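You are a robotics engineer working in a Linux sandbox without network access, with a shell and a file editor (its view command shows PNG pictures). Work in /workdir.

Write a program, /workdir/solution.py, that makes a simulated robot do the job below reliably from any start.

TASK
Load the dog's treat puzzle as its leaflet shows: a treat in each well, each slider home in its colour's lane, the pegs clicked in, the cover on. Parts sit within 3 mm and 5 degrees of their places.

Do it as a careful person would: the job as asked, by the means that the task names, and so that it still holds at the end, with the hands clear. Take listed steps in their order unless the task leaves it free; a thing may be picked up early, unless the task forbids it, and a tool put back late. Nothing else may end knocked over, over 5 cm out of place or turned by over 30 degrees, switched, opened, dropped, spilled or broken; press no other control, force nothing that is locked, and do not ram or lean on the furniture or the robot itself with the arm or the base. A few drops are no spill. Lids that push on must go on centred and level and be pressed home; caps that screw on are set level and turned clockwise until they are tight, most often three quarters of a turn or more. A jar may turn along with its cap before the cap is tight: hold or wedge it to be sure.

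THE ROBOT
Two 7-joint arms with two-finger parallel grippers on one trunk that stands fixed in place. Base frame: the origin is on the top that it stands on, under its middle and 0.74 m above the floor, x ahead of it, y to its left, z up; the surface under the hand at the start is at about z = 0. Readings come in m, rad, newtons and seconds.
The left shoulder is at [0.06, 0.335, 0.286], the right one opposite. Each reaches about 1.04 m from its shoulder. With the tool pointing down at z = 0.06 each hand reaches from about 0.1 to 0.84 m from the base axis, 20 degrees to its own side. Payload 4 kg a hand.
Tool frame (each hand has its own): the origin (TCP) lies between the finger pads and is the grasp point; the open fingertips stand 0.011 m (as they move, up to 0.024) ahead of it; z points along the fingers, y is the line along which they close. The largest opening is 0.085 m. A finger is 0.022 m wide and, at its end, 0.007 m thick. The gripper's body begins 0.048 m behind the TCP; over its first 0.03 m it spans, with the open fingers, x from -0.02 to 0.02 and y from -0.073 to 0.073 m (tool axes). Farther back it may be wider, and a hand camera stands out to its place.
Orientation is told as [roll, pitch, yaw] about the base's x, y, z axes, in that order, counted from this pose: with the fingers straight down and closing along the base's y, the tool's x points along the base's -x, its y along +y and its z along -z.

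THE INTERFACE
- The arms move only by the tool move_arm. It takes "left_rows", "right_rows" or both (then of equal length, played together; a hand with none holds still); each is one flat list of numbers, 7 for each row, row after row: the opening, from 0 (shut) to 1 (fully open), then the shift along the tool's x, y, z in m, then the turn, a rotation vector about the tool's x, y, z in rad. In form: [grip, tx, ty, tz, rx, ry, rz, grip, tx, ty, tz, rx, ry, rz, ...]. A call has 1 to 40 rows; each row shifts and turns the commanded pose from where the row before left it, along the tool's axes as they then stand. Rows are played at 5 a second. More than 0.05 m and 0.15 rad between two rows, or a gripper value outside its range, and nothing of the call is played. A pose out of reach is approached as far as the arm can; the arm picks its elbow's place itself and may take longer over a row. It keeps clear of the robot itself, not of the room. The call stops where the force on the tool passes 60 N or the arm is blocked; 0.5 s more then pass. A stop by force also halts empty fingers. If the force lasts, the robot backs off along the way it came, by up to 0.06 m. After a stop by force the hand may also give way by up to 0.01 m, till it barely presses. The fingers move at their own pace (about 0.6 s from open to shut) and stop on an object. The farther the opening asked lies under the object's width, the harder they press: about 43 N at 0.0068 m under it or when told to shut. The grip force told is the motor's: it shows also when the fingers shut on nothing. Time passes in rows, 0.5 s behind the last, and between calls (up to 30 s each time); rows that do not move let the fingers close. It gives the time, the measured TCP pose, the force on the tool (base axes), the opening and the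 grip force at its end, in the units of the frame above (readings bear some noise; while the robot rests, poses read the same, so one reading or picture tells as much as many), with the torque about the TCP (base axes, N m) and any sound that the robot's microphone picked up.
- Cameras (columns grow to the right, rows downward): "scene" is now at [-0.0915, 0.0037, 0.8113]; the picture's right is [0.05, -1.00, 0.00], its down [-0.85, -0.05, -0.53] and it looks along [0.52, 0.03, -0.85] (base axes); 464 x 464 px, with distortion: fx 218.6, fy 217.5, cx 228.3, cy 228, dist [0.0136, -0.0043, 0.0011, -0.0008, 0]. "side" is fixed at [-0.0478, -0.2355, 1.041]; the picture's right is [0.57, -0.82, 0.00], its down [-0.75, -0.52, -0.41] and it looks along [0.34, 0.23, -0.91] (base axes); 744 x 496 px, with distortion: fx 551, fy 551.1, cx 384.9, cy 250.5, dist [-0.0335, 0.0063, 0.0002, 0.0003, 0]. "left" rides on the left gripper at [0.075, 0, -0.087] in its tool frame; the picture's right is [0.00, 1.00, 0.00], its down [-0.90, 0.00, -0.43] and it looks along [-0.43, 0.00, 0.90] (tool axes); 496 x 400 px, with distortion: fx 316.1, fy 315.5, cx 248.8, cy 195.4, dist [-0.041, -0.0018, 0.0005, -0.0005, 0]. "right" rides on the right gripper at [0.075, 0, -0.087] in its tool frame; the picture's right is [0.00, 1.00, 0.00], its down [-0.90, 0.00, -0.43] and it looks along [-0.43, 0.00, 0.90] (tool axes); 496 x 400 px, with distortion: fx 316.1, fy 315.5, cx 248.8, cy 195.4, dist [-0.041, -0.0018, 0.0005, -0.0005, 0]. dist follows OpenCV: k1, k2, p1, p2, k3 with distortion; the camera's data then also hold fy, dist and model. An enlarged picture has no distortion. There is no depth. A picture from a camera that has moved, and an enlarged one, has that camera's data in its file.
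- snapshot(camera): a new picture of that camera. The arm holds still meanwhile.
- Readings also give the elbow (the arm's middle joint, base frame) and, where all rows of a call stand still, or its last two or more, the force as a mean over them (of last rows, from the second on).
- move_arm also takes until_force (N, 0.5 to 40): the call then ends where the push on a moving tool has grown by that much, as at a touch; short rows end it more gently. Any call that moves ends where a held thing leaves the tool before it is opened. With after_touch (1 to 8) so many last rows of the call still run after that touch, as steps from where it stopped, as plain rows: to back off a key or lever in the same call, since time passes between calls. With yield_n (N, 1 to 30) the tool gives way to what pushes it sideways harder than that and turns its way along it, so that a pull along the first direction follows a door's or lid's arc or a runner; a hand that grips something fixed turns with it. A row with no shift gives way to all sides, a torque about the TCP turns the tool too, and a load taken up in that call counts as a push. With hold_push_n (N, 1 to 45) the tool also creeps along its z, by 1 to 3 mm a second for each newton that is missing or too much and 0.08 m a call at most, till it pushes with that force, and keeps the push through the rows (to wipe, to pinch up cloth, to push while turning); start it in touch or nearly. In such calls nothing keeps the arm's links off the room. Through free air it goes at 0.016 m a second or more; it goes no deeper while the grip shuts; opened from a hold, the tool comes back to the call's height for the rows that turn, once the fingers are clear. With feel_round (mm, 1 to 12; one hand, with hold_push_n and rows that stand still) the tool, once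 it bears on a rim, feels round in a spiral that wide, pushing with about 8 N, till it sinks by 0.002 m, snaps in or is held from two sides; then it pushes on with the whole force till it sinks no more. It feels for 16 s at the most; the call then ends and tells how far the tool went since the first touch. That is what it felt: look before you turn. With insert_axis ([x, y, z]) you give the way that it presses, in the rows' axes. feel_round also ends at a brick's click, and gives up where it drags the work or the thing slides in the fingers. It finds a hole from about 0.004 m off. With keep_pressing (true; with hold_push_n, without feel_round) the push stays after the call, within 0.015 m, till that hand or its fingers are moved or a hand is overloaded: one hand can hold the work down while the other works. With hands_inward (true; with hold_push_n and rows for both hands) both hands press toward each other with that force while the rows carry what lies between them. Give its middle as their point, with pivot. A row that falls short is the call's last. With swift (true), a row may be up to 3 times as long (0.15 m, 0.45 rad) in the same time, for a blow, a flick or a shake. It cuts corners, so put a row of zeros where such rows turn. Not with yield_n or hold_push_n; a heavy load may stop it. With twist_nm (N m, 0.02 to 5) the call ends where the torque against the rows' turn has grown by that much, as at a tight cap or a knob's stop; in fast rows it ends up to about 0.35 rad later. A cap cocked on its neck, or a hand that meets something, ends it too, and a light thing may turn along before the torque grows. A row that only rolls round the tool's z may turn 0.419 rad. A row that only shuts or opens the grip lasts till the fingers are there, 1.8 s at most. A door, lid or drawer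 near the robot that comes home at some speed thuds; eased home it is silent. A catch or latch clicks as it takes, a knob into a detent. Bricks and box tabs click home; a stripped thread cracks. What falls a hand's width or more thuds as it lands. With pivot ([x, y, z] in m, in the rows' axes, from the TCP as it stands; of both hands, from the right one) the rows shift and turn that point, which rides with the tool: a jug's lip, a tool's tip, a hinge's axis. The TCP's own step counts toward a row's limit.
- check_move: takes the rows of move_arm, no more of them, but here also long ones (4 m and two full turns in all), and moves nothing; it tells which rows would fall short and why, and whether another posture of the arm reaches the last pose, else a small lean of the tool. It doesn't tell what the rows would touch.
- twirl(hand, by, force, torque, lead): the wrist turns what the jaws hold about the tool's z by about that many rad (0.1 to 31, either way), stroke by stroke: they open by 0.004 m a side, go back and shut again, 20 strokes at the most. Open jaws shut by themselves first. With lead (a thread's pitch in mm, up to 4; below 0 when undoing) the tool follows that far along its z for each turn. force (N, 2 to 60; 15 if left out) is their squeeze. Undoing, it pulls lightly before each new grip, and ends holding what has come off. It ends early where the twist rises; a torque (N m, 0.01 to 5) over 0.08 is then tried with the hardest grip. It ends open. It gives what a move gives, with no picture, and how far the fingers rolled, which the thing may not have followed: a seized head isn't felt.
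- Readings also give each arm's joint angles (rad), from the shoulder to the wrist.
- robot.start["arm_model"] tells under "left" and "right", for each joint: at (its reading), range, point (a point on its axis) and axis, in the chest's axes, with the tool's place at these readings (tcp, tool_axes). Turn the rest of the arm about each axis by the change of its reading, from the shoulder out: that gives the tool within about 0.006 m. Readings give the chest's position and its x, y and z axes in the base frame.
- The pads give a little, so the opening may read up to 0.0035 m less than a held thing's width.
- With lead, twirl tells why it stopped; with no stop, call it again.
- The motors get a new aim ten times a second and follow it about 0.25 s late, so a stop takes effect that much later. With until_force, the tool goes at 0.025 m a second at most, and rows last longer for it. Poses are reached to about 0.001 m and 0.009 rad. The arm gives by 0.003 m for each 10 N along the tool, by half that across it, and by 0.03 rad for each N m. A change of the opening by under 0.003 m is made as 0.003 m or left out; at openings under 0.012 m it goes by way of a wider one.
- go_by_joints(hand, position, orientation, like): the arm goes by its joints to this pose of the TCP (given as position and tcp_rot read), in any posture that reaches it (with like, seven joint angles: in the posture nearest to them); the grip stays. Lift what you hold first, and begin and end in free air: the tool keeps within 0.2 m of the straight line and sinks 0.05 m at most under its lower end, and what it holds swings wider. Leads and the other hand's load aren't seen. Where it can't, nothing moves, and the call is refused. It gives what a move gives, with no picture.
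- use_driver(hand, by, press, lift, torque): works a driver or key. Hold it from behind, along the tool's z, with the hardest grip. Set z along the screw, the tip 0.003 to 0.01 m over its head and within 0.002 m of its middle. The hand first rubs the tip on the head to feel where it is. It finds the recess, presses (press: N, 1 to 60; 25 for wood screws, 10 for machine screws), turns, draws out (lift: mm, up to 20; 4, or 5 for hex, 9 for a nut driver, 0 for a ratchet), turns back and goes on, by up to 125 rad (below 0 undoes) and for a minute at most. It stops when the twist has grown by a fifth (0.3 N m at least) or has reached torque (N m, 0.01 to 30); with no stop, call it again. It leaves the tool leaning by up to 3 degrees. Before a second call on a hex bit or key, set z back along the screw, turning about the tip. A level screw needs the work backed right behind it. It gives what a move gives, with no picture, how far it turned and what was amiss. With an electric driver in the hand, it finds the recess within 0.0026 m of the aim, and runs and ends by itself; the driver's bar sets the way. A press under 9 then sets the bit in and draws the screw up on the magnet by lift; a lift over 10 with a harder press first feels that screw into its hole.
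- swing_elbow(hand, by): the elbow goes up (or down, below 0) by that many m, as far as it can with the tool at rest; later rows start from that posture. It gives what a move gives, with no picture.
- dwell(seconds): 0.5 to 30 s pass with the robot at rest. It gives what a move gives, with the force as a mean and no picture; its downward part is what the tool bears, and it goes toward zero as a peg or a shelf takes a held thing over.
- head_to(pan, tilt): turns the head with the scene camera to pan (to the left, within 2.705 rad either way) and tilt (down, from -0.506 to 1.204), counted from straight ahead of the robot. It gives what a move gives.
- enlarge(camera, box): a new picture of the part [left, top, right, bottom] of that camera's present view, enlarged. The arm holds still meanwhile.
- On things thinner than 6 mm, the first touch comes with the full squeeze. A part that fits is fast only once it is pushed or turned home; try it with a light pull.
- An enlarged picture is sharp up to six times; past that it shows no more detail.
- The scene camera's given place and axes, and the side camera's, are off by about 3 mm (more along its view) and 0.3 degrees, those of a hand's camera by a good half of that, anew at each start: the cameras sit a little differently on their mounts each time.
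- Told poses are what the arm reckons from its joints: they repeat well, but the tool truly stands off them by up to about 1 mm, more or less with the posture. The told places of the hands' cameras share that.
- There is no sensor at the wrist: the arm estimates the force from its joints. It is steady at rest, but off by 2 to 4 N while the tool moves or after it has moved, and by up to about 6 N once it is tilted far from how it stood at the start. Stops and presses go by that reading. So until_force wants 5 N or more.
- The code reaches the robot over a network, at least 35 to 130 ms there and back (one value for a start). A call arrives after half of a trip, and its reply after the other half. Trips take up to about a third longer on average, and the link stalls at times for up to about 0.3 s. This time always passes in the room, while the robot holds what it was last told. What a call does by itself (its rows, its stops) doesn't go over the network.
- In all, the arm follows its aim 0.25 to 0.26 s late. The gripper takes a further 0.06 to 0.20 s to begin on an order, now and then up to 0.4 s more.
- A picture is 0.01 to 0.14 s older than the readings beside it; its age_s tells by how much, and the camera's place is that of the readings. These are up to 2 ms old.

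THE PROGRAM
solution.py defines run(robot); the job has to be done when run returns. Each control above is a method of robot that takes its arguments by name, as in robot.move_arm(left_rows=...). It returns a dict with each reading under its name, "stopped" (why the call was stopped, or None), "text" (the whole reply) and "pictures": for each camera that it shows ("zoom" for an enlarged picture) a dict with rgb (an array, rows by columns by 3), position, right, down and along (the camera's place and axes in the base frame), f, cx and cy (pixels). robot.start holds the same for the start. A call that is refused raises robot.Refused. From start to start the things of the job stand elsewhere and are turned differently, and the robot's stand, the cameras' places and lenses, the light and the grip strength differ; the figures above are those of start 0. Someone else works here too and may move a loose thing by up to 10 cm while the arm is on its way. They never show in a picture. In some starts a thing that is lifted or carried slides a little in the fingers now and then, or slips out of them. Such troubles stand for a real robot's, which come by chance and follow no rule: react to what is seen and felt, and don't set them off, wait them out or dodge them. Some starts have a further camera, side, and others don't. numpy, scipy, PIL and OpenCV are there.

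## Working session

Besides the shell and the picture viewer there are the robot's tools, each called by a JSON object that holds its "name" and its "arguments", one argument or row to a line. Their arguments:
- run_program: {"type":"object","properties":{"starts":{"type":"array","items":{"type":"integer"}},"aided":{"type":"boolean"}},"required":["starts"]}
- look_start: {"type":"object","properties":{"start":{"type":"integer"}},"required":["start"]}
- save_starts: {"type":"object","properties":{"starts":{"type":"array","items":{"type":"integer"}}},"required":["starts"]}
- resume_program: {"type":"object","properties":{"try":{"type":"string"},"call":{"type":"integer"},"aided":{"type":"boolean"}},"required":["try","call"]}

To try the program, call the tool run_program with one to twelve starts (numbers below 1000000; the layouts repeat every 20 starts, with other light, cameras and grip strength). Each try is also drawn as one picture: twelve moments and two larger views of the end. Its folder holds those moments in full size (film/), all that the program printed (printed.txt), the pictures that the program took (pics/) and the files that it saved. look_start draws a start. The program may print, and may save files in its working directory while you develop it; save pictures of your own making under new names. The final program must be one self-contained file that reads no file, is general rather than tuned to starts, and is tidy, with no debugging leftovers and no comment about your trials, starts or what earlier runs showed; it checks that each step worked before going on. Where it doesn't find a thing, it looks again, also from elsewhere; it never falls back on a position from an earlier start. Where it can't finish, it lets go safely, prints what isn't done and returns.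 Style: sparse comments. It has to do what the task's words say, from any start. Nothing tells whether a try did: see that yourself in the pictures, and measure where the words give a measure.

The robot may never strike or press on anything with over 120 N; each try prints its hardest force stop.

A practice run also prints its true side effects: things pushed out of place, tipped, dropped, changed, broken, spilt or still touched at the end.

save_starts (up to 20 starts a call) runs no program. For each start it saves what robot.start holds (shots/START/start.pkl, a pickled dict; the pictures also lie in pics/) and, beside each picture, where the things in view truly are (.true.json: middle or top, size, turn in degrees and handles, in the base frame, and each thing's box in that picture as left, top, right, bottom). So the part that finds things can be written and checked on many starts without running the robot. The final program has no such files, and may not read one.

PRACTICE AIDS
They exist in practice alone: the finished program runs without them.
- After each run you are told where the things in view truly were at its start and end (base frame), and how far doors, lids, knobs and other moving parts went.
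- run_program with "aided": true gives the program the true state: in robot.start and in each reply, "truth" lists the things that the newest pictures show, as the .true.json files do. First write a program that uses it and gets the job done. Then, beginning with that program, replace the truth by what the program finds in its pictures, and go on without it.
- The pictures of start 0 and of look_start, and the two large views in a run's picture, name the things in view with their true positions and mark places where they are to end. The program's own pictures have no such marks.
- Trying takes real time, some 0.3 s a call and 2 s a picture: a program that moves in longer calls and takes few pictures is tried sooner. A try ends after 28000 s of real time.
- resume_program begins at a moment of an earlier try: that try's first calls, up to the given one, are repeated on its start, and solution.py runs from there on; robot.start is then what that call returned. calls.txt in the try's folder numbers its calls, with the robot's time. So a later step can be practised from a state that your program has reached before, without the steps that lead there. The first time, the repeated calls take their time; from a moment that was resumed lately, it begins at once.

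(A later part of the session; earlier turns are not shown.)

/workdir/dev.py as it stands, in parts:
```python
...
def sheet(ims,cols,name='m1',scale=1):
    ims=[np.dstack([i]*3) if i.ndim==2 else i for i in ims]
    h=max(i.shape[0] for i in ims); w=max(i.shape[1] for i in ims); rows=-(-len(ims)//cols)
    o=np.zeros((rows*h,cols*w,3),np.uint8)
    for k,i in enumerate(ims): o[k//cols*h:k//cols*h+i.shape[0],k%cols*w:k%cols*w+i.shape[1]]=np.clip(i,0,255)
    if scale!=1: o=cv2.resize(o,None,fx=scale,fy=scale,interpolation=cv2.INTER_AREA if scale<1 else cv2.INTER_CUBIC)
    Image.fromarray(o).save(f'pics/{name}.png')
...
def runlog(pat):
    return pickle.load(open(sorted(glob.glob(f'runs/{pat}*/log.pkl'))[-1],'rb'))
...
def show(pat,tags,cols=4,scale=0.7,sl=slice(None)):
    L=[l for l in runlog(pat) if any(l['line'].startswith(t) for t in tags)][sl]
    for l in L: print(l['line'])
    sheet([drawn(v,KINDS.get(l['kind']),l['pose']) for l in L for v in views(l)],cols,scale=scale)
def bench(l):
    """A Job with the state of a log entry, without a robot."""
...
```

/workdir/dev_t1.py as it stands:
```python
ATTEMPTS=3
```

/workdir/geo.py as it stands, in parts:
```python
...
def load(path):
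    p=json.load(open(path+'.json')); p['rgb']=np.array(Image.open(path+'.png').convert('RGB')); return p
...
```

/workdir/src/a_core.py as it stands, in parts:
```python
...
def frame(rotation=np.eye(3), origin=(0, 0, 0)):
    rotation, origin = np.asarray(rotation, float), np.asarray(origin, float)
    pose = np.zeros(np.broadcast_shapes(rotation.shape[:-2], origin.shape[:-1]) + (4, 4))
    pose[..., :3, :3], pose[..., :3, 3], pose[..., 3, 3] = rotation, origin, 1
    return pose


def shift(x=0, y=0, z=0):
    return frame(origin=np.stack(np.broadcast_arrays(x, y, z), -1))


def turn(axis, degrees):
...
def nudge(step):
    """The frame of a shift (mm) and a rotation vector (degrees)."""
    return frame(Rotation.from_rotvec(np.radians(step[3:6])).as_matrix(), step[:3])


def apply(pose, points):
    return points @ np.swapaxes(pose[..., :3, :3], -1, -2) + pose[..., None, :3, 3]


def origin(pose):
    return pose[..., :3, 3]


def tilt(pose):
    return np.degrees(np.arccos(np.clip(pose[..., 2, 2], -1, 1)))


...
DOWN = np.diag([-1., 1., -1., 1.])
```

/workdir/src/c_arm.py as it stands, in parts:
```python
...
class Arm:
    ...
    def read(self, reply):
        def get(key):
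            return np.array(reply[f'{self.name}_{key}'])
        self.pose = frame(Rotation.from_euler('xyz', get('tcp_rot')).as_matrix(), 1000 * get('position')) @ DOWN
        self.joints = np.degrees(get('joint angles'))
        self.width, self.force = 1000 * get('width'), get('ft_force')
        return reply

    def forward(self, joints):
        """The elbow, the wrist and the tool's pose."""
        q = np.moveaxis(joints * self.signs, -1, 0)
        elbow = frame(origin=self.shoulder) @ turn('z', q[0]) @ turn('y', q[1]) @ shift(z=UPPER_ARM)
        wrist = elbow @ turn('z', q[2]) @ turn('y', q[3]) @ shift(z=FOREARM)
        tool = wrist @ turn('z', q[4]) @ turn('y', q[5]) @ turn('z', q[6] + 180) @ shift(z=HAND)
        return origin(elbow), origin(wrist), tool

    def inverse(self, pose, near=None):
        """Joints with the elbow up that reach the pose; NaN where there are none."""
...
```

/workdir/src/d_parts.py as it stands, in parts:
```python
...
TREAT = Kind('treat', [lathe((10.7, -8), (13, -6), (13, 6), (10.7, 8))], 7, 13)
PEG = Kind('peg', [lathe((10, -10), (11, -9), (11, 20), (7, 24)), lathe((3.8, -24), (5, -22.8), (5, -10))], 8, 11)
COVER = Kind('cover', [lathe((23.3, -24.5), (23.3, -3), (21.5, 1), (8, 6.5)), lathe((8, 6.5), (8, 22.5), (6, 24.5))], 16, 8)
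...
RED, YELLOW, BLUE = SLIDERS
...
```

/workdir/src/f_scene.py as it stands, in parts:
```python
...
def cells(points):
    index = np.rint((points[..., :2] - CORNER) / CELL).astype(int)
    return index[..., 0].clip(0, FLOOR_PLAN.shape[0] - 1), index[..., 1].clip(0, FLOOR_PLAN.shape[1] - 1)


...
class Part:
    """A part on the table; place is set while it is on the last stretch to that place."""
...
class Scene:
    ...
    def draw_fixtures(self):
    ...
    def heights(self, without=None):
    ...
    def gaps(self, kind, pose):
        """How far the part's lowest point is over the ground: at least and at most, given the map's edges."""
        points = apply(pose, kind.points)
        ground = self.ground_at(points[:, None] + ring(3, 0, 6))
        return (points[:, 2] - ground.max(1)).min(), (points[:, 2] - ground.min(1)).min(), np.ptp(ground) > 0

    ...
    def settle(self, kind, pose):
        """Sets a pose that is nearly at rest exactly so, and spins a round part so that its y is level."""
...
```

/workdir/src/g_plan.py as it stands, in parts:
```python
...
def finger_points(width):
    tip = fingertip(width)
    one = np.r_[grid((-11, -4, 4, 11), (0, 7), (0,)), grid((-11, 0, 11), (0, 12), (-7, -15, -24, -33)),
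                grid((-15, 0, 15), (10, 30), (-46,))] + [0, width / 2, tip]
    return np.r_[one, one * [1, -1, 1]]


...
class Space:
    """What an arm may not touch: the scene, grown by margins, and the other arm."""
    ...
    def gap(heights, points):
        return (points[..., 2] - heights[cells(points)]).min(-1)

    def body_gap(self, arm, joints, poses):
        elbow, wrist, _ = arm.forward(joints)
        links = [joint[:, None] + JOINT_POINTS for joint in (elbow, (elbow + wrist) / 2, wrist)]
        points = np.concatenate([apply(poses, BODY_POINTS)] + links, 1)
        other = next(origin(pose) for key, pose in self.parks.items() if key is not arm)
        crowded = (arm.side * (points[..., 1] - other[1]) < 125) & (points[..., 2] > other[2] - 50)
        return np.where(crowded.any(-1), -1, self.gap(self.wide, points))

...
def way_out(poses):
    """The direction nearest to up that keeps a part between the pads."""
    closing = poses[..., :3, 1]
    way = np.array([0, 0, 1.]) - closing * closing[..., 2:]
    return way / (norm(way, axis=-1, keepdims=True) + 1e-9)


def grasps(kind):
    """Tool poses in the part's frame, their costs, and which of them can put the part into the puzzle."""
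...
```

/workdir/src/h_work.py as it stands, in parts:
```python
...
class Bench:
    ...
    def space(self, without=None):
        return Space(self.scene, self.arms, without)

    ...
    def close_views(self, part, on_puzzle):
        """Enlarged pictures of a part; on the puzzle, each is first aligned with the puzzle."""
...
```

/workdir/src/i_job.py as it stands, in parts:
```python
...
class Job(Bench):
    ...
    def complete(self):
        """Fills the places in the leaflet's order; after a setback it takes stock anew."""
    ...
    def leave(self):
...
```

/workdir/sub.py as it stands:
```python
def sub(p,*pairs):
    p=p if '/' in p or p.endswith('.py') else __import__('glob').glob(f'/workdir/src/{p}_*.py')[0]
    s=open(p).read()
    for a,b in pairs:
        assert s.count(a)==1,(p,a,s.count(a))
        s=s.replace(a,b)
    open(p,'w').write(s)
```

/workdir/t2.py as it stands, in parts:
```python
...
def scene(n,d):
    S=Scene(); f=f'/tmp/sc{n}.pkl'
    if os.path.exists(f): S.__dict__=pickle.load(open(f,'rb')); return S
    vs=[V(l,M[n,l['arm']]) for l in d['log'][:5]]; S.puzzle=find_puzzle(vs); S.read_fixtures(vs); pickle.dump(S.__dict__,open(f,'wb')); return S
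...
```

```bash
def heard(reply): return ' '.join(re.findall(r'[^.\n]*(?:click|thud|sound|heard|crack)[^.\n]*',reply['text']))
def state():
    sc=BENCH[0].scene; h=BENCH[0].hold
    return dict(puzzle=sc.puzzle,boards=sc.boards,stands=sc.stands,leaflets=sc.leaflets,wall=sc.wall,filled=[PLACES.index(p) for p in sc.filled],
        loose=[(p.kind.name,p.pose,p.place and PLACES.index(p.place)) for p in sc.loose],
        arms=[dict(mount=a.mount,calibrated=a.calibrated,opening=a.opening,joints=a.joints,pose=a.pose,width=a.width) for a in BENCH[0].arms],hold=h and (h.arm.name,h.kind.name,h.pose,h.width))
def note(tag,*a,views=(),kind=None,pose=None):
    line=tag+' '+' '.join(f'{x:.2f}' if isinstance(x,float) else str(x) for x in a)
    open('notes.txt','a').write(f'{CALLS[0]} {CALLS[1]:.0f} {line}\n')
    if tag!='reach':
        LOG.append(dict(tag=tag,line=line,call=CALLS[0],raw=[v.raw for v in views],clear=[np.packbits(v.clear) for v in views],vp=[(v.pose,v.puzzle) for v in views],kind=kind and kind.name,pose=pose,state=state(),truth=TRUTH[0] if views else None))
class Spy:
    def __init__(self,robot): self.robot=robot; self.start=robot.start; self.Refused=robot.Refused
    def __getattr__(self,name):
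        def call(**k):
            r=getattr(self.robot,name)(**k); CALLS[0]+=1; CALLS[1]=r.get('clock',CALLS[1]); TRUTH[0]=r.get('truth',TRUTH[0])
            if heard(r) or r.get('stopped'): open('notes.txt','a').write(f'{CALLS[0]} {CALLS[1]:.0f} EVENT {name} {r.get("stopped")} {heard(r)}\n')
            return r
        return call
_Job_init=Job.__init__
def _jinit(self,robot): _Job_init(self,robot); BENCH.append(self)
Job.__init__=_jinit
_run=run
def run(robot):
    try: _run(Spy(robot))
    except Exception: note('CRASH',traceback.format_exc()); print(traceback.format_exc())
    pickle.dump(LOG,open('log.pkl','wb'))
EOF
sed -i 's/for k in STOCK/for k in (TREAT,PEG,COVER,*SLIDERS)/' dev.py
python3 - <<'EOF'
from sub import sub
sub('dev.py',("def views(l):\n    out=[]\n    for r,c in zip(l['raw'],l['clear']):\n        v=View(*r);","def views(l):\n    out=[]\n    for k,(r,c) in enumerate(zip(l['raw'],l['clear'])):\n        v=View(*r)\n        if 'vp' in l: v.pose,v.puzzle=l['vp'][k]\n        pass;"))
sub('dev.py',("def logs(","def note(*a,**k): pass\ndef logs("))
EOF
cat >> dev.py <<'EOF'
def bench(l):
    """A Job with the state of a log entry, without a robot."""
    st=l['state']; start=pickle.load(open('shots/0/start.pkl','rb'))
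    J=Job(types.SimpleNamespace(start=start,Refused=KeyError)); S=J.scene
    for k in ('puzzle','boards','stands','leaflets','wall'): setattr(S,k,st[k])
    S.draw_fixtures(); S.filled=[PLACES[k] for k in st['filled']]
    for n,p,pl in st['loose']:
        S.loose.append(Part(KINDS[n],p)); S.loose[-1].place=None if pl is None else PLACES[pl]
    for a,d in zip(J.arms,st['arms']): a.__dict__.update(d)
    if st['hold']:
        a=getattr(J,st['hold'][0]); J.hold=Hold(a,Part(KINDS[st['hold'][1]],a.pose@st['hold'][2]),st['hold'][2])
    return J
EOF
sed -i 's/for _ in range(12):/for _ in range(ATTEMPTS):/; s/^RELEASE = 7\./RELEASE, ATTEMPTS = 7., 12/' src/i_job.py; echo "ATTEMPTS=3" > dev_t1.py
./mk.sh dev_t1.py; python3 - <<'EOF'
from t2 import *
for n,d in list(logs())[:12]:
    vs=[V(l,M[n,l['arm']]) for l in d['log'][:5]]; t0=time.time()
    S=Scene(); S.puzzle=find_puzzle(vs); S.read_fixtures(vs); [S.mask(v) for v in vs]; s=n+' '
    for nm in ('red slider','blue slider','round cover','yellow slider','locking peg','round dog treat'):
        kind=KN[nm]; s+=kind.name[:3]+':'
        for pose in S.candidates(vs,kind,False):
            if not S.missing(kind) or not S.vacant(origin(pose)): continue
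            t=min([t for t in d['truth'] if t['name']==nm],key=lambda t:norm(origin(pose)-1000*np.array(t['centre']))); e=norm(origin(pose)-1000*np.array(t['centre']))
            s+=f'{e:.0f} '
            if e<25: S.loose.append(Part(kind,shift(*1000*np.array(t['centre']))))
    print(s,len(S.loose),round(time.time()-t0))
EOF
```

```text
40 red:1 blu:10 cov:5 yel:7 peg:2 1 805 3 tre:4 2 3 2  11 9
41 red:2 blu:3 cov:2 yel:2 peg:3 6 18 tre:2 3 3 2  11 8
42 red:3 blu:3 cov:2 yel:2 peg:2 3 2 tre:2 2 1 2  11 7
43 red:8 blu:2 cov:6 yel:8 peg:2 3 3 tre:2 2 3 252 431 560  10 8
44 red:0 blu:2 cov:9 yel:3 peg:1 3 204 717 667 tre:1 2 2 3  10 8
45 red:6 blu:0 cov:14 yel:1 peg:2 2 1 tre:3 2 2 2  11 6
46 red:2 blu:2 cov:9 yel:2 peg:1 2 4 tre:2 2 2 3  11 8
49 red:9 blu:6 cov:4 yel:7 peg:1 1 5 tre:2 2 7 5  11 9
50 red:2 blu:3 cov:2 yel:1 peg:2 3 3 tre:3 3 2 3  11 6
51 red:1 blu:3 cov:1 yel:7 peg:1 2 1 tre:2 1 6 93 618 319  10 7
54 red:4 blu:7 cov:5 yel:6 peg:5 3 3 tre:2 3 3 2  11 7
55 red:1 blu:1 cov:7 yel:6 peg:3 2 10 tre:2 2 2 1  11 7
```

```bash
cd /workdir
./mk.sh dev_t1.py; wc -l solution.py
```

```text
1515 solution.py
```

{"name": "run_program", "arguments": {
  "starts": [47,41],
  "aided": true
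}}

```text
start 47: the program ran to its end; ended at 243 s after 100 calls; force stops 0; side effects: none; picture: runs/009_start47/film.png
truly, at the start (base frame, m): treat puzzle middle [0.397, 0.037, 0.019], turned -89.0 degrees; round dog treat middle [0.237, 0.386, 0.018], turned -17.0 degrees; round dog treat middle [0.311, 0.32, 0.018], turned 172.0 degrees; round dog treat middle [0.336, 0.247, 0.018], turned -16.0 degrees; round dog treat middle [0.284, 0.411, 0.018], turned -47.0 degrees; red slider middle [0.327, -0.25, 0.025], turned -47.0 degrees; yellow slider middle [0.244, -0.351, 0.022], turned 60.0 degrees; blue slider middle [0.397, -0.333, 0.025], turned 152.0 degrees; round cover middle [0.402, -0.155, 0.035], turned 108.0 degrees; locking peg middle [0.339, 0.386, 0.021], turned 112.0 degrees; locking peg middle [0.443, 0.355, 0.021], turned 47.0 degrees; locking peg middle [0.364, 0.334, 0.021], turned -17.0 degrees; oil lamp leaflet middle [0.619, -0.2, 0.133], turned -90.0 degrees; treat board middle [0.349, 0.315, 0.012], turned -86.0 degrees; treat puzzle leaflet middle [0.622, 0.286, 0.133], turned -90.0 degrees; slider board middle [0.345, -0.225, 0.005], turned -90.0 degrees
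truly, at the end (base frame, m): treat puzzle middle [0.397, 0.037, 0.019], turned -89.0 degrees; round dog treat middle [0.237, 0.386, 0.018], turned -17.0 degrees; round dog treat middle [0.311, 0.32, 0.018], turned 172.0 degrees; round dog treat middle [0.336, 0.247, 0.018], turned -16.0 degrees; round dog treat middle [0.284, 0.411, 0.018], turned -47.0 degrees; red slider middle [0.327, -0.25, 0.025], turned -47.0 degrees; yellow slider middle [0.244, -0.351, 0.022], turned 60.0 degrees; blue slider middle [0.397, -0.333, 0.025], turned 152.0 degrees; round cover middle [0.402, -0.155, 0.035], turned 108.0 degrees; locking peg middle [0.339, 0.386, 0.021], turned 112.0 degrees; locking peg middle [0.443, 0.355, 0.021], turned 47.0 degrees; locking peg middle [0.364, 0.334, 0.021], turned -17.0 degrees; treat board middle [0.349, 0.315, 0.012], turned -86.0 degrees; slider board middle [0.345, -0.225, 0.005], turned -90.0 degrees
Traceback (most recent call last):
  File "solution.py", line 1512, in run
    try: _run(Spy(robot))
         ~~~~^^^^^^^^^^^^
  File "solution.py", line 1475, in run
    job.complete()
    ~~~~~~~~~~~~^^
  File "solution.py", line 1457, in complete
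    self.fill(place)
    ~~~~~~~~~^^^^^^^
  File "solution.py", line 1425, in fill
    self.fetch(part, place)
    ~~~~~~~~~~^^^^^^^^^^^^^
  File "solution.py", line 1333, in fetch
    ends = [part.pose] + [part.pose @ turn('y', 180)] * (part.kind is TREAT and tilt(part.pose) > 60)
                         ~~~~~~~~~~~~~~~~~~~~~~~~~~~~~^~~~~~~~~~~~~~~~~~~~~~~~~~~~~~~~~~~~~~~~~~~~~~~
TypeError: can't multiply sequence by non-int of type 'numpy.bool'

start 41: the program ran to its end; ended at 245 s after 100 calls; force stops 0; side effects: none; picture: runs/009_start41/film.png
truly, at the start (base frame, m): treat puzzle middle [0.302, -0.048, 0.019], turned 33.0 degrees; round dog treat middle [0.302, 0.156, 0.018], turned -12.0 degrees; round dog treat middle [0.479, 0.183, 0.011], turned -12.0 degrees; round dog treat middle [0.212, 0.164, 0.008], turned 13.0 degrees; round dog treat middle [0.451, 0.33, 0.018], turned -37.0 degrees; red slider middle [0.408, -0.412, 0.025], turned 58.0 degrees; yellow slider middle [0.214, -0.443, 0.021], turned -2.0 degrees; blue slider middle [0.232, -0.315, 0.025], turned 102.0 degrees; round cover middle [0.33, -0.314, 0.035], turned -57.0 degrees; locking peg middle [0.383, 0.351, 0.011], turned 103.0 degrees; locking peg middle [0.332, 0.213, 0.021], turned -170.0 degrees; locking peg middle [0.437, 0.19, 0.021], turned -28.0 degrees; treat puzzle leaflet middle [0.616, 0.183, 0.133], turned -89.0 degrees; treat board middle [0.345, 0.225, 0.012], turned -90.0 degrees; oil lamp leaflet middle [0.619, -0.3, 0.133], turned -90.0 degrees; slider board middle [0.335, -0.348, 0.005], turned -79.0 degrees
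truly, at the end (base frame, m): treat puzzle middle [0.302, -0.048, 0.019], turned 33.0 degrees; round dog treat middle [0.302, 0.156, 0.018], turned -12.0 degrees; round dog treat middle [0.479, 0.183, 0.011], turned -12.0 degrees; round dog treat middle [0.212, 0.164, 0.008], turned 13.0 degrees; round dog treat middle [0.451, 0.33, 0.018], turned -37.0 degrees; red slider middle [0.408, -0.412, 0.025], turned 58.0 degrees; yellow slider middle [0.214, -0.443, 0.021], turned -2.0 degrees; blue slider middle [0.232, -0.315, 0.025], turned 102.0 degrees; round cover middle [0.33, -0.314, 0.035], turned -57.0 degrees; locking peg middle [0.383, 0.351, 0.011], turned 103.0 degrees; locking peg middle [0.332, 0.213, 0.021], turned -170.0 degrees; locking peg middle [0.437, 0.19, 0.021], turned -28.0 degrees; treat board middle [0.345, 0.225, 0.012], turned -90.0 degrees; treat puzzle leaflet middle [0.616, 0.183, 0.133], turned -89.0 degrees; slider board middle [0.335, -0.348, 0.005], turned -79.0 degrees; oil lamp leaflet middle [0.619, -0.3, 0.133], turned -90.0 degrees
Traceback (most recent call last):
  File "solution.py", line 1512, in run
    try: _run(Spy(robot))
         ~~~~^^^^^^^^^^^^
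  File "solution.py", line 1475, in run
    job.complete()
    ~~~~~~~~~~~~^^
  File "solution.py", line 1457, in complete
    self.fill(place)
    ~~~~~~~~~^^^^^^^
  File "solution.py", line 1425, in fill
    self.fetch(part, place)
    ~~~~~~~~~~^^^^^^^^^^^^^
  File "solution.py", line 1333, in fetch
    ends = [part.pose] + [part.pose @ turn('y', 180)] * (part.kind is TREAT and tilt(part.pose) > 60)
                         ~~~~~~~~~~~~~~~~~~~~~~~~~~~~~^~~~~~~~~~~~~~~~~~~~~~~~~~~~~~~~~~~~~~~~~~~~~~~
TypeError: can't multiply sequence by non-int of type 'numpy.bool'
```

```bash
cd /workdir && cat runs/009_start47/notes.txt | head -24 | cut -c1-150; python3 - <<'EOF'
from sub import sub
sub('i',("""            ends = [part.pose] + [part.pose @ turn('y', 180)] * (part.kind is TREAT and tilt(part.pose) > 60)
""","""            ends = part.pose @ turn('y', [0, 180] if part.kind is TREAT and tilt(part.pose) > 60 else [0])
"""))
EOF
cat > fake.py <<'EOF'
"""planner-only dry run on the truth of the saved layouts"""
import sys,json,traceback
exec(open('dev.py').read())
KN={'round dog treat':TREAT,'locking peg':PEG,'round cover':COVER,'red slider':RED,'yellow slider':YELLOW,'blue slider':BLUE}
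def heard(r): return ''
NOTES=[]
def note(tag,*a,**k):
    if tag in ('plan','SETBACK'): NOTES.append((tag,a))
class Fake:
    class Refused(Exception): pass
    def __init__(s,start): s.start=start; s.r={k:start[k] for k in start if k.startswith(('left_','right_'))}; s.n=0; s.J=None; s.sw=0
    def set(s,arm,q,pose):
        n=arm.name; s.r[n+'_joint angles']=np.radians(q); s.r[n+'_position']=origin(pose)/1000; s.r[n+'_tcp_rot']=Rotation.from_matrix((pose@DOWN)[:3,:3]).as_euler('xyz'); s.n+=1
        return dict(s.r,stopped=None,text='')
    def go_by_joints(s,hand,position,orientation,like):
        a=getattr(s.J,hand); q=np.degrees(like); s.sw+=np.abs(q-a.joints).max(); return s.set(a,q,a.forward(q)[2])
    def move_arm(s,left_rows=None,right_rows=None,**o):
        a=s.J.left if left_rows else s.J.right; p=a.pose
        for r in np.reshape(left_rows or right_rows,(-1,7)): p=p@nudge(np.r_[r[1:4]*1000,np.degrees(r[4:])])
        w=r[0]*85; s.r[a.name+'_width']=(w+6 if 0<w<20 and w in (19.,15.,9.,11.) or round(w) in (19,15,9,11) else w)/1000
        q=a.inverse(p)
        if np.isnan(q).any(): NOTES.append(('NOIK',origin(p).round())); q=a.joints
        return s.set(a,q,p)
class Dummy:
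    pose=np.eye(4); puzzle=None
    def hide(s,p): pass
Arm.look=lambda s,*a: Dummy()
segment=lambda *a:(None,None)
fit_part=lambda kind,v,l,guess,*a,**k:(guess,1.)
fit_puzzle=lambda v,guess,*a,**k:(guess,np.eye(4),1.)
def setup(n,seed):
    start=pickle.load(open(f'shots/{n}/start.pkl','rb')); R=Fake(start); J=R.J=Job(R); S=J.scene; rnd=np.random.default_rng(seed)
    T={}
    for f in glob.glob(f'shots/{n}/pics/*.true.json'):
        d=json.load(open(f))
        for t in (d if isinstance(d,list) else d['things']): T[t['name'],tuple(t['centre'])]=t
    for t in T.values():
        c=1000*np.array(t['centre']); P=shift(c[0],c[1])@turn('z',t['yaw'])
        if t['name']=='treat puzzle': S.puzzle=P
        if t['name'].endswith('board'): S.boards.append(P)
        if t['name']=='treat board': S.stands.append(P@shift(y=60))
        if t['name'].endswith('leaflet'): S.leaflets.append(P@turn('z',90)@shift(-96.5))
        if t['name']=='oil lamp leaflet': S.wall=c[1]+850 if c[1]<0 else c[1]+350
    S.draw_fixtures()
    for t in T.values():
        if t['name'] in KN:
            kind=KN[t['name']]; c=1000*np.array(t['centre'])
            ps=[shift(*c)@turn('z',a)@turn('y',t['tilt'])@turn('z',t['yaw']-a) for a in rnd.uniform(0,360)+np.arange(0,360,6)]
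            S.loose.append(Part(kind,S.settle(kind,min(ps,key=lambda p:round(sum(np.abs(np.clip(S.gaps(kind,p)[:2],[1,-99],[99,-1]))))))))
    return J
def inspect(s,part):
    v=s.close_views(part,False); assert len(v)>=2,len(v)
    if part.place is None: part.pose=s.scene.settle(part.kind,part.pose)
def take_stock(s):
    for p in s.scene.loose: s.inspect(p)
Job.inspect=inspect; Job.take_stock=take_stock; ATTEMPTS=1
if __name__=='__main__':
  for n in sys.argv[2:]:
    J=setup(n,int(sys.argv[1])); NOTES.clear(); t0=time.time(); cnt=len(J.scene.loose)
    try: J.complete(); J.leave()
    except Exception: traceback.print_exc()
    print(n,cnt,len(J.scene.filled),f'calls {J.robot.n} deg {J.robot.sw:.0f} cpu {time.time()-t0:.0f}',' '.join((f"{a[0].split()[1][0]}{a[2]:.0f}"+(f"/{a[3][0]:.0f}" if a[3] else '')) if t=='plan' else f'{t}:{a}' for t,a in NOTES),flush=True)
EOF
ls shots/0/pics; head -c 400 shots/0/pics/000_left.true.json; export OMP_NUM_THREADS=1 OPENBLAS_NUM_THREADS=1; python3 fake.py 0 0 1
```

```text
24 53 calibrate left [396.35  37.86   0.  ] [0.47 0.23 0.48] 0.80
33 86 calibrate right [397.34  36.41   0.  ] [0.02 0.55 3.6 ] 0.78
33 86 survey [397.34  36.41   0.  ]
39 100 inspect red slider [ 327.02 -251.     25.48] 0.00 1.08
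45 111 inspect blue slider [ 396.98 -333.9    25.28] 0.00 1.11
51 123 inspect cover [ 402.11 -155.91   36.71] 0.00 0.97
57 136 inspect yellow slider [ 243.83 -351.23   21.99] 12.38 0.91
64 154 inspect peg [363.47 334.33  21.43] 89.93 0.81
70 169 inspect peg [442.19 356.04  22.55] 90.31 0.68
76 185 inspect peg [338.67 385.85  21.78] 90.75 0.78
82 203 inspect treat [335.09 246.98  18.53] 0.00 0.86
88 217 inspect treat [309.81 320.25  18.69] 0.00 0.96
94 232 inspect treat [282.7  411.49  18.66] 0.00 0.83
100 243 inspect treat [236.68 386.75  18.88] 0.00 0.92
100 243 CRASH Traceback (most recent call last):
  File "solution.py", line 1512, in run
    try: _run(Spy(robot))
         ~~~~^^^^^^^^^^^^
  File "solution.py", line 1475, in run
    job.complete()
    ~~~~~~~~~~~~^^
  File "solution.py", line 1457, in complete
    self.fill(place)
    ~~~~~~~~~^^^^^^^
000_left.json
000_left.png
000_left.true.json
000_right.json
000_right.png
000_right.true.json
000_scene.json
000_scene.png
000_scene.true.json
000_side.json
000_side.png
000_side.true.json
{"time_s": 0.0, "things": [{"name": "treat puzzle", "centre": [0.255, -0.007, 0.019], "size": [0.26, 0.175, 0.038], "yaw": -173.0, "tilt": 0, "foot_top_z": [0.0, 0.038], "box": [-16, -17, 160, 104]}, {"name": "round dog treat", "centre": [0.165, 0.202, 0.011], "size": [0.026, 0.026, 0.016], "yaw": 143.0, "tilt": 20, "foot_top_z": [-0.003, 0.025]}, {"name": "round dog treat", "centre": [0.208, 0.39Setback: no way to take the treat is found
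0 11 2 calls 97 deg 3826 cpu 9 NOIK:[395. 200. 350.] t5 t9/7 t2 tinf/inf SETBACK:(Retry('no way to take the treat is found'),)
Setback: the left arm has no free way
1 11 5 calls 173 deg 5226 cpu 11 NOIK:[476. 221. 350.] t3 t3 t8/6 t2 t9/8 t3 r1 yinf/6 SETBACK:(Retry('the left arm has no free way'),)
```

```bash
cd /workdir && export OMP_NUM_THREADS=1 OPENBLAS_NUM_THREADS=1; sed -i "s/if np.isnan(q).any(): NOTES.append(('NOIK',origin(p).round())); q=a.joints/if np.isnan(q).any(): NOTES.extend([('NOIK',origin(p).round())]*(s.n>2)); q=a.joints/" fake.py; cat > fk.sh <<'EOF'
export OMP_NUM_THREADS=1 OPENBLAS_NUM_THREADS=1
python3 fake.py $1 0 1 2 3 4 5 6 7 8 9 > /tmp/f1.out 2>&1 &
python3 fake.py $1 10 11 12 13 14 15 16 17 18 19 > /tmp/f2.out 2>&1; wait; cat /tmp/f1.out /tmp/f2.out | grep -v '^Setback' | sed "s/SETBACK:(Retry//"
EOF
bash fk.sh 0
```

```text
0 11 2 calls 97 deg 3826 cpu 8 t5 t9/7 t2 tinf/inf ('no way to take the treat is found'),)
1 11 5 calls 173 deg 5226 cpu 9 t3 t3 t8/6 t2 t9/8 t3 r1 yinf/6 ('the left arm has no free way'),)
2 11 11 calls 332 deg 8462 cpu 14 t3 t3 t3 t6/5 t3 r1 y2 b3 p4 pinf/5 p1 p5 c0
3 11 2 calls 77 deg 3728 cpu 6 t3 t3 tinf/inf ('no way to take the treat is found'),)
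4 11 8 calls 226 deg 6043 cpu 12 t3 t5 t5 t7/6 t3 r0 y0 b0 p2 pinf/inf ('no way to take the peg is found'),)
5 11 11 calls 344 deg 9013 cpu 14 t3 t3 t3 t7/7 t3 r0 y3 b1 p1 pinf/2 p1 pinf/4 p1 c3
6 11 7 calls 202 deg 6126 cpu 12 t3 t3 t5 t7/6 t3 r3 y1 b0 pinf/inf ('no way to take the peg is found'),)
7 11 9 calls 298 deg 8691 cpu 16 t3 t2 t5 t6/5 t3 r0 y1 b0 pinf/4 p1 pinf/6 p1 pinf/inf ('no way to take the peg is found'),)
8 11 9 calls 299 deg 8033 cpu 16 t3 t2 t3 t10/9 t3 r1 y0 b4 pinf/1 p1 pinf/4 p1 pinf/inf ('no way to take the peg is found'),)
9 10 9 calls 274 deg 7420 cpu 11 t3 t3 t3 t7/6 t3 r0 y6 b2 pinf/2 p3 p1 ('no peg is found'),)
10 11 0 calls 11 deg 640 cpu 1 ('the left arm has no free way'),)
11 11 2 calls 76 deg 3477 cpu 5 t3 t4 tinf/inf ('no way to take the treat is found'),)
12 11 3 calls 116 deg 4041 cpu 10 t2 t5 t9/7 t3 tinf/inf ('no way to take the treat is found'),)
13 11 4 calls 130 deg 3979 cpu 8 t3 t2 t3 t12/10 t3 r4 ('the left arm has no free way'),)
14 11 3 calls 101 deg 3837 cpu 7 t3 t3 t6 tinf/inf ('no way to take the treat is found'),)
15 11 9 calls 290 deg 7621 cpu 12 t3 t2 t2 t8/7 t3 r1 y1 b3 p1 pinf/4 p1 pinf/4 p1 ('the left arm has no free way'),)
16 11 9 calls 293 deg 7349 cpu 17 t3 t3 t9/7 t2 t7/7 t3 r2 y0 b1 pinf/1 p1 p1 pinf/inf ('no way to take the peg is found'),)
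17 11 9 calls 307 deg 7985 cpu 19 t3 t6/4 t2 t5 t9/8 t3 r4 y3 binf/7 b1 p1 pinf/4 p2 pinf/inf ('no way to take the peg is found'),)
18 11 3 calls 94 deg 3718 cpu 8 t3 t2 t5 tinf/inf ('no way to take the treat is found'),)
19 11 8 calls 231 deg 6810 cpu 9 t3 t3 t5 t6 r1 y0 b0 pinf/2 p1 pinf/inf ('no way to take the peg is found'),)
```

```bash
cd /workdir && cat > fk2.py <<'EOF'
from fake import *
import fake
ims=[]
def why(J,part):
    sp=J.space(part); kind=part.kind; tools,costs,fit=grasps(kind); P=part.pose@tools; w=2*kind.grip_radius; s=''
    for arm in J.arms:
        q=arm.inverse(P); away=frame(origin=35*way_out(P))@P; qb=arm.inverse(away,q); ik=np.isfinite(q+qb).all(1)&(np.abs(P[:,2,1])<.55)
        if not ik.any(): s+=f' {arm.name}: no ik'; continue
        f=apply(P[ik],np.vstack([finger_points(x) for x in (w,w+8)])); fg=sp.gap(sp.tight,f); raw=sp.gap(J.scene.heights(part),f)
        bg=np.minimum(sp.body_gap(arm,q[ik],P[ik]),sp.body_gap(arm,qb[ik],away[ik]))
        s+=f' {arm.name}: ik {ik.sum()} fingers {(fg>=.5).sum()} raw {(raw>=0).sum()} body {(bg>=4).sum()} both {((fg>=.5)&(bg>=4)).sum()} rawboth {((raw>=0)&(bg>=4)).sum()}'
    return s
def plan_img(J,part,half=150):
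    h=J.scene.heights(); im=cv2.applyColorMap(np.clip(np.sqrt(h)*25,0,255).astype(np.uint8),cv2.COLORMAP_VIRIDIS)[...,::-1].copy()
    i,j=cells(origin(part.pose)); cv2.circle(im,(int(j),int(i)),16,(255,0,0),1); k=half//2
    im=cv2.copyMakeBorder(im,k,k,k,k,0); return cv2.resize(im[i:i+2*k,j:j+2*k][::-1,::-1],None,fx=2,fy=2,interpolation=0)
_f=Job.fetch
def fetch(J,part,place):
    try: return _f(J,part,place)
    except Retry as e:
        if 'no way' in str(e): print(N,part.kind.name,origin(part.pose).round(),round(tilt(part.pose)),why(J,part)); ims.append(plan_img(J,part))
        raise
Job.fetch=fetch
_r=Space.route
def route(s,arm,goal,load):
    try: return _r(s,arm,goal,load)
    except Retry:
        P=arm.forward(goal)[2]; print(N,'route',arm.name,arm.joints.round(),origin(arm.pose).round(),'->',goal.round(),origin(P).round(),'gaps',s.body_gap(arm,np.array([arm.joints,goal]),np.array([arm.pose,P])),'wall',J.scene.wall); raise
Space.route=route
fake.print=lambda *a,**k:None
for N in sys.argv[2:]:
    J=setup(N,int(sys.argv[1])); J.complete()
if ims: sheet(ims,5)
EOF
export OMP_NUM_THREADS=1 OPENBLAS_NUM_THREADS=1; python3 fk2.py 0 0 1 3 4 6 7 8 10 11 12 13 14 15 16 17 18 19
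```

```text
0 treat [208. 397.   8.] 0  left: ik 45 fingers 12 raw 15 body 24 both 0 rawboth 1 right: ik 79 fingers 0 raw 0 body 23 both 0 rawboth 0
1 route left [-23.  -2.   0. 104.   0.  78. 113.] [330. 445. 330.] -> [ 81.  54.   0.  80.  33.   5. -16.] [ 201. -427.   79.] gaps [312.58  87.23] wall 550.0
3 treat [210. 216.  13.] 90  left: ik 54 fingers 0 raw 0 body 1 both 0 rawboth 0 right: no ik
4 peg [156. 404.  11.] 90  left: ik 5 fingers 0 raw 1 body 4 both 0 rawboth 1 right: ik 46 fingers 6 raw 6 body 2 both 0 rawboth 0
6 peg [419. 300.  21.] 90  left: ik 51 fingers 0 raw 0 body 30 both 0 rawboth 0 right: ik 50 fingers 0 raw 0 body 19 both 0 rawboth 0
7 peg [364. 334.  21.] 90  left: ik 48 fingers 0 raw 2 body 31 both 0 rawboth 2 right: ik 49 fingers 0 raw 0 body 22 both 0 rawboth 0
8 peg [307. 148.  11.] 90  left: ik 18 fingers 0 raw 0 body 4 both 0 rawboth 0 right: ik 39 fingers 0 raw 0 body 11 both 0 rawboth 0
10 route left [ 77.   5.   0. 136.   0.  39. -32.] [112.  99. 150.] -> [101.  -7.   0. 133.   0.  54. 124.] [ 22. 129. 210.] gaps [198.   233.79] wall 450.0
11 treat [242. 457.  13.] 90  left: ik 26 fingers 0 raw 0 body 0 both 0 rawboth 0 right: ik 74 fingers 0 raw 0 body 3 both 0 rawboth 0
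12 treat [428. 276.   8.] 0  left: ik 158 fingers 8 raw 14 body 67 both 0 rawboth 2 right: ik 114 fingers 0 raw 4 body 64 both 0 rawboth 3
13 route left [ 51.  24.   0. 108.   0.  48.  84.] [316.  18. 150.] -> [ 67.  58.   0.  59. -26.  53.  72.] [ 238. -359.   85.] gaps [160.    97.19] wall 550.0
14 treat [244. 241.   8.] 0  left: ik 63 fingers 6 raw 6 body 45 both 0 rawboth 0 right: ik 167 fingers 2 raw 6 body 33 both 0 rawboth 0
15 route left [ 16.  28.   0. 101.   0.  51.  29.] [484. 206. 150.] -> [ -6.  46.   0. 122. 106. -50. -15.] [424. 138.  62.] gaps [91.03 53.  ] wall 600.0
16 peg [365. 169.  21.] 90  left: ik 19 fingers 0 raw 0 body 14 both 0 rawboth 0 right: ik 33 fingers 0 raw 0 body 21 both 0 rawboth 0
17 peg [318. 317.  21.] 90  left: ik 45 fingers 0 raw 0 body 19 both 0 rawboth 0 right: ik 9 fingers 0 raw 0 body 6 both 0 rawboth 0
18 treat [425. 265.  13.] 90  left: ik 60 fingers 0 raw 2 body 2 both 0 rawboth 0 right: no ik
19 peg [178. 424.  12.] 90  left: ik 22 fingers 0 raw 0 body 7 both 0 rawboth 0 right: ik 9 fingers 0 raw 1 body 2 both 0 rawboth 0
```

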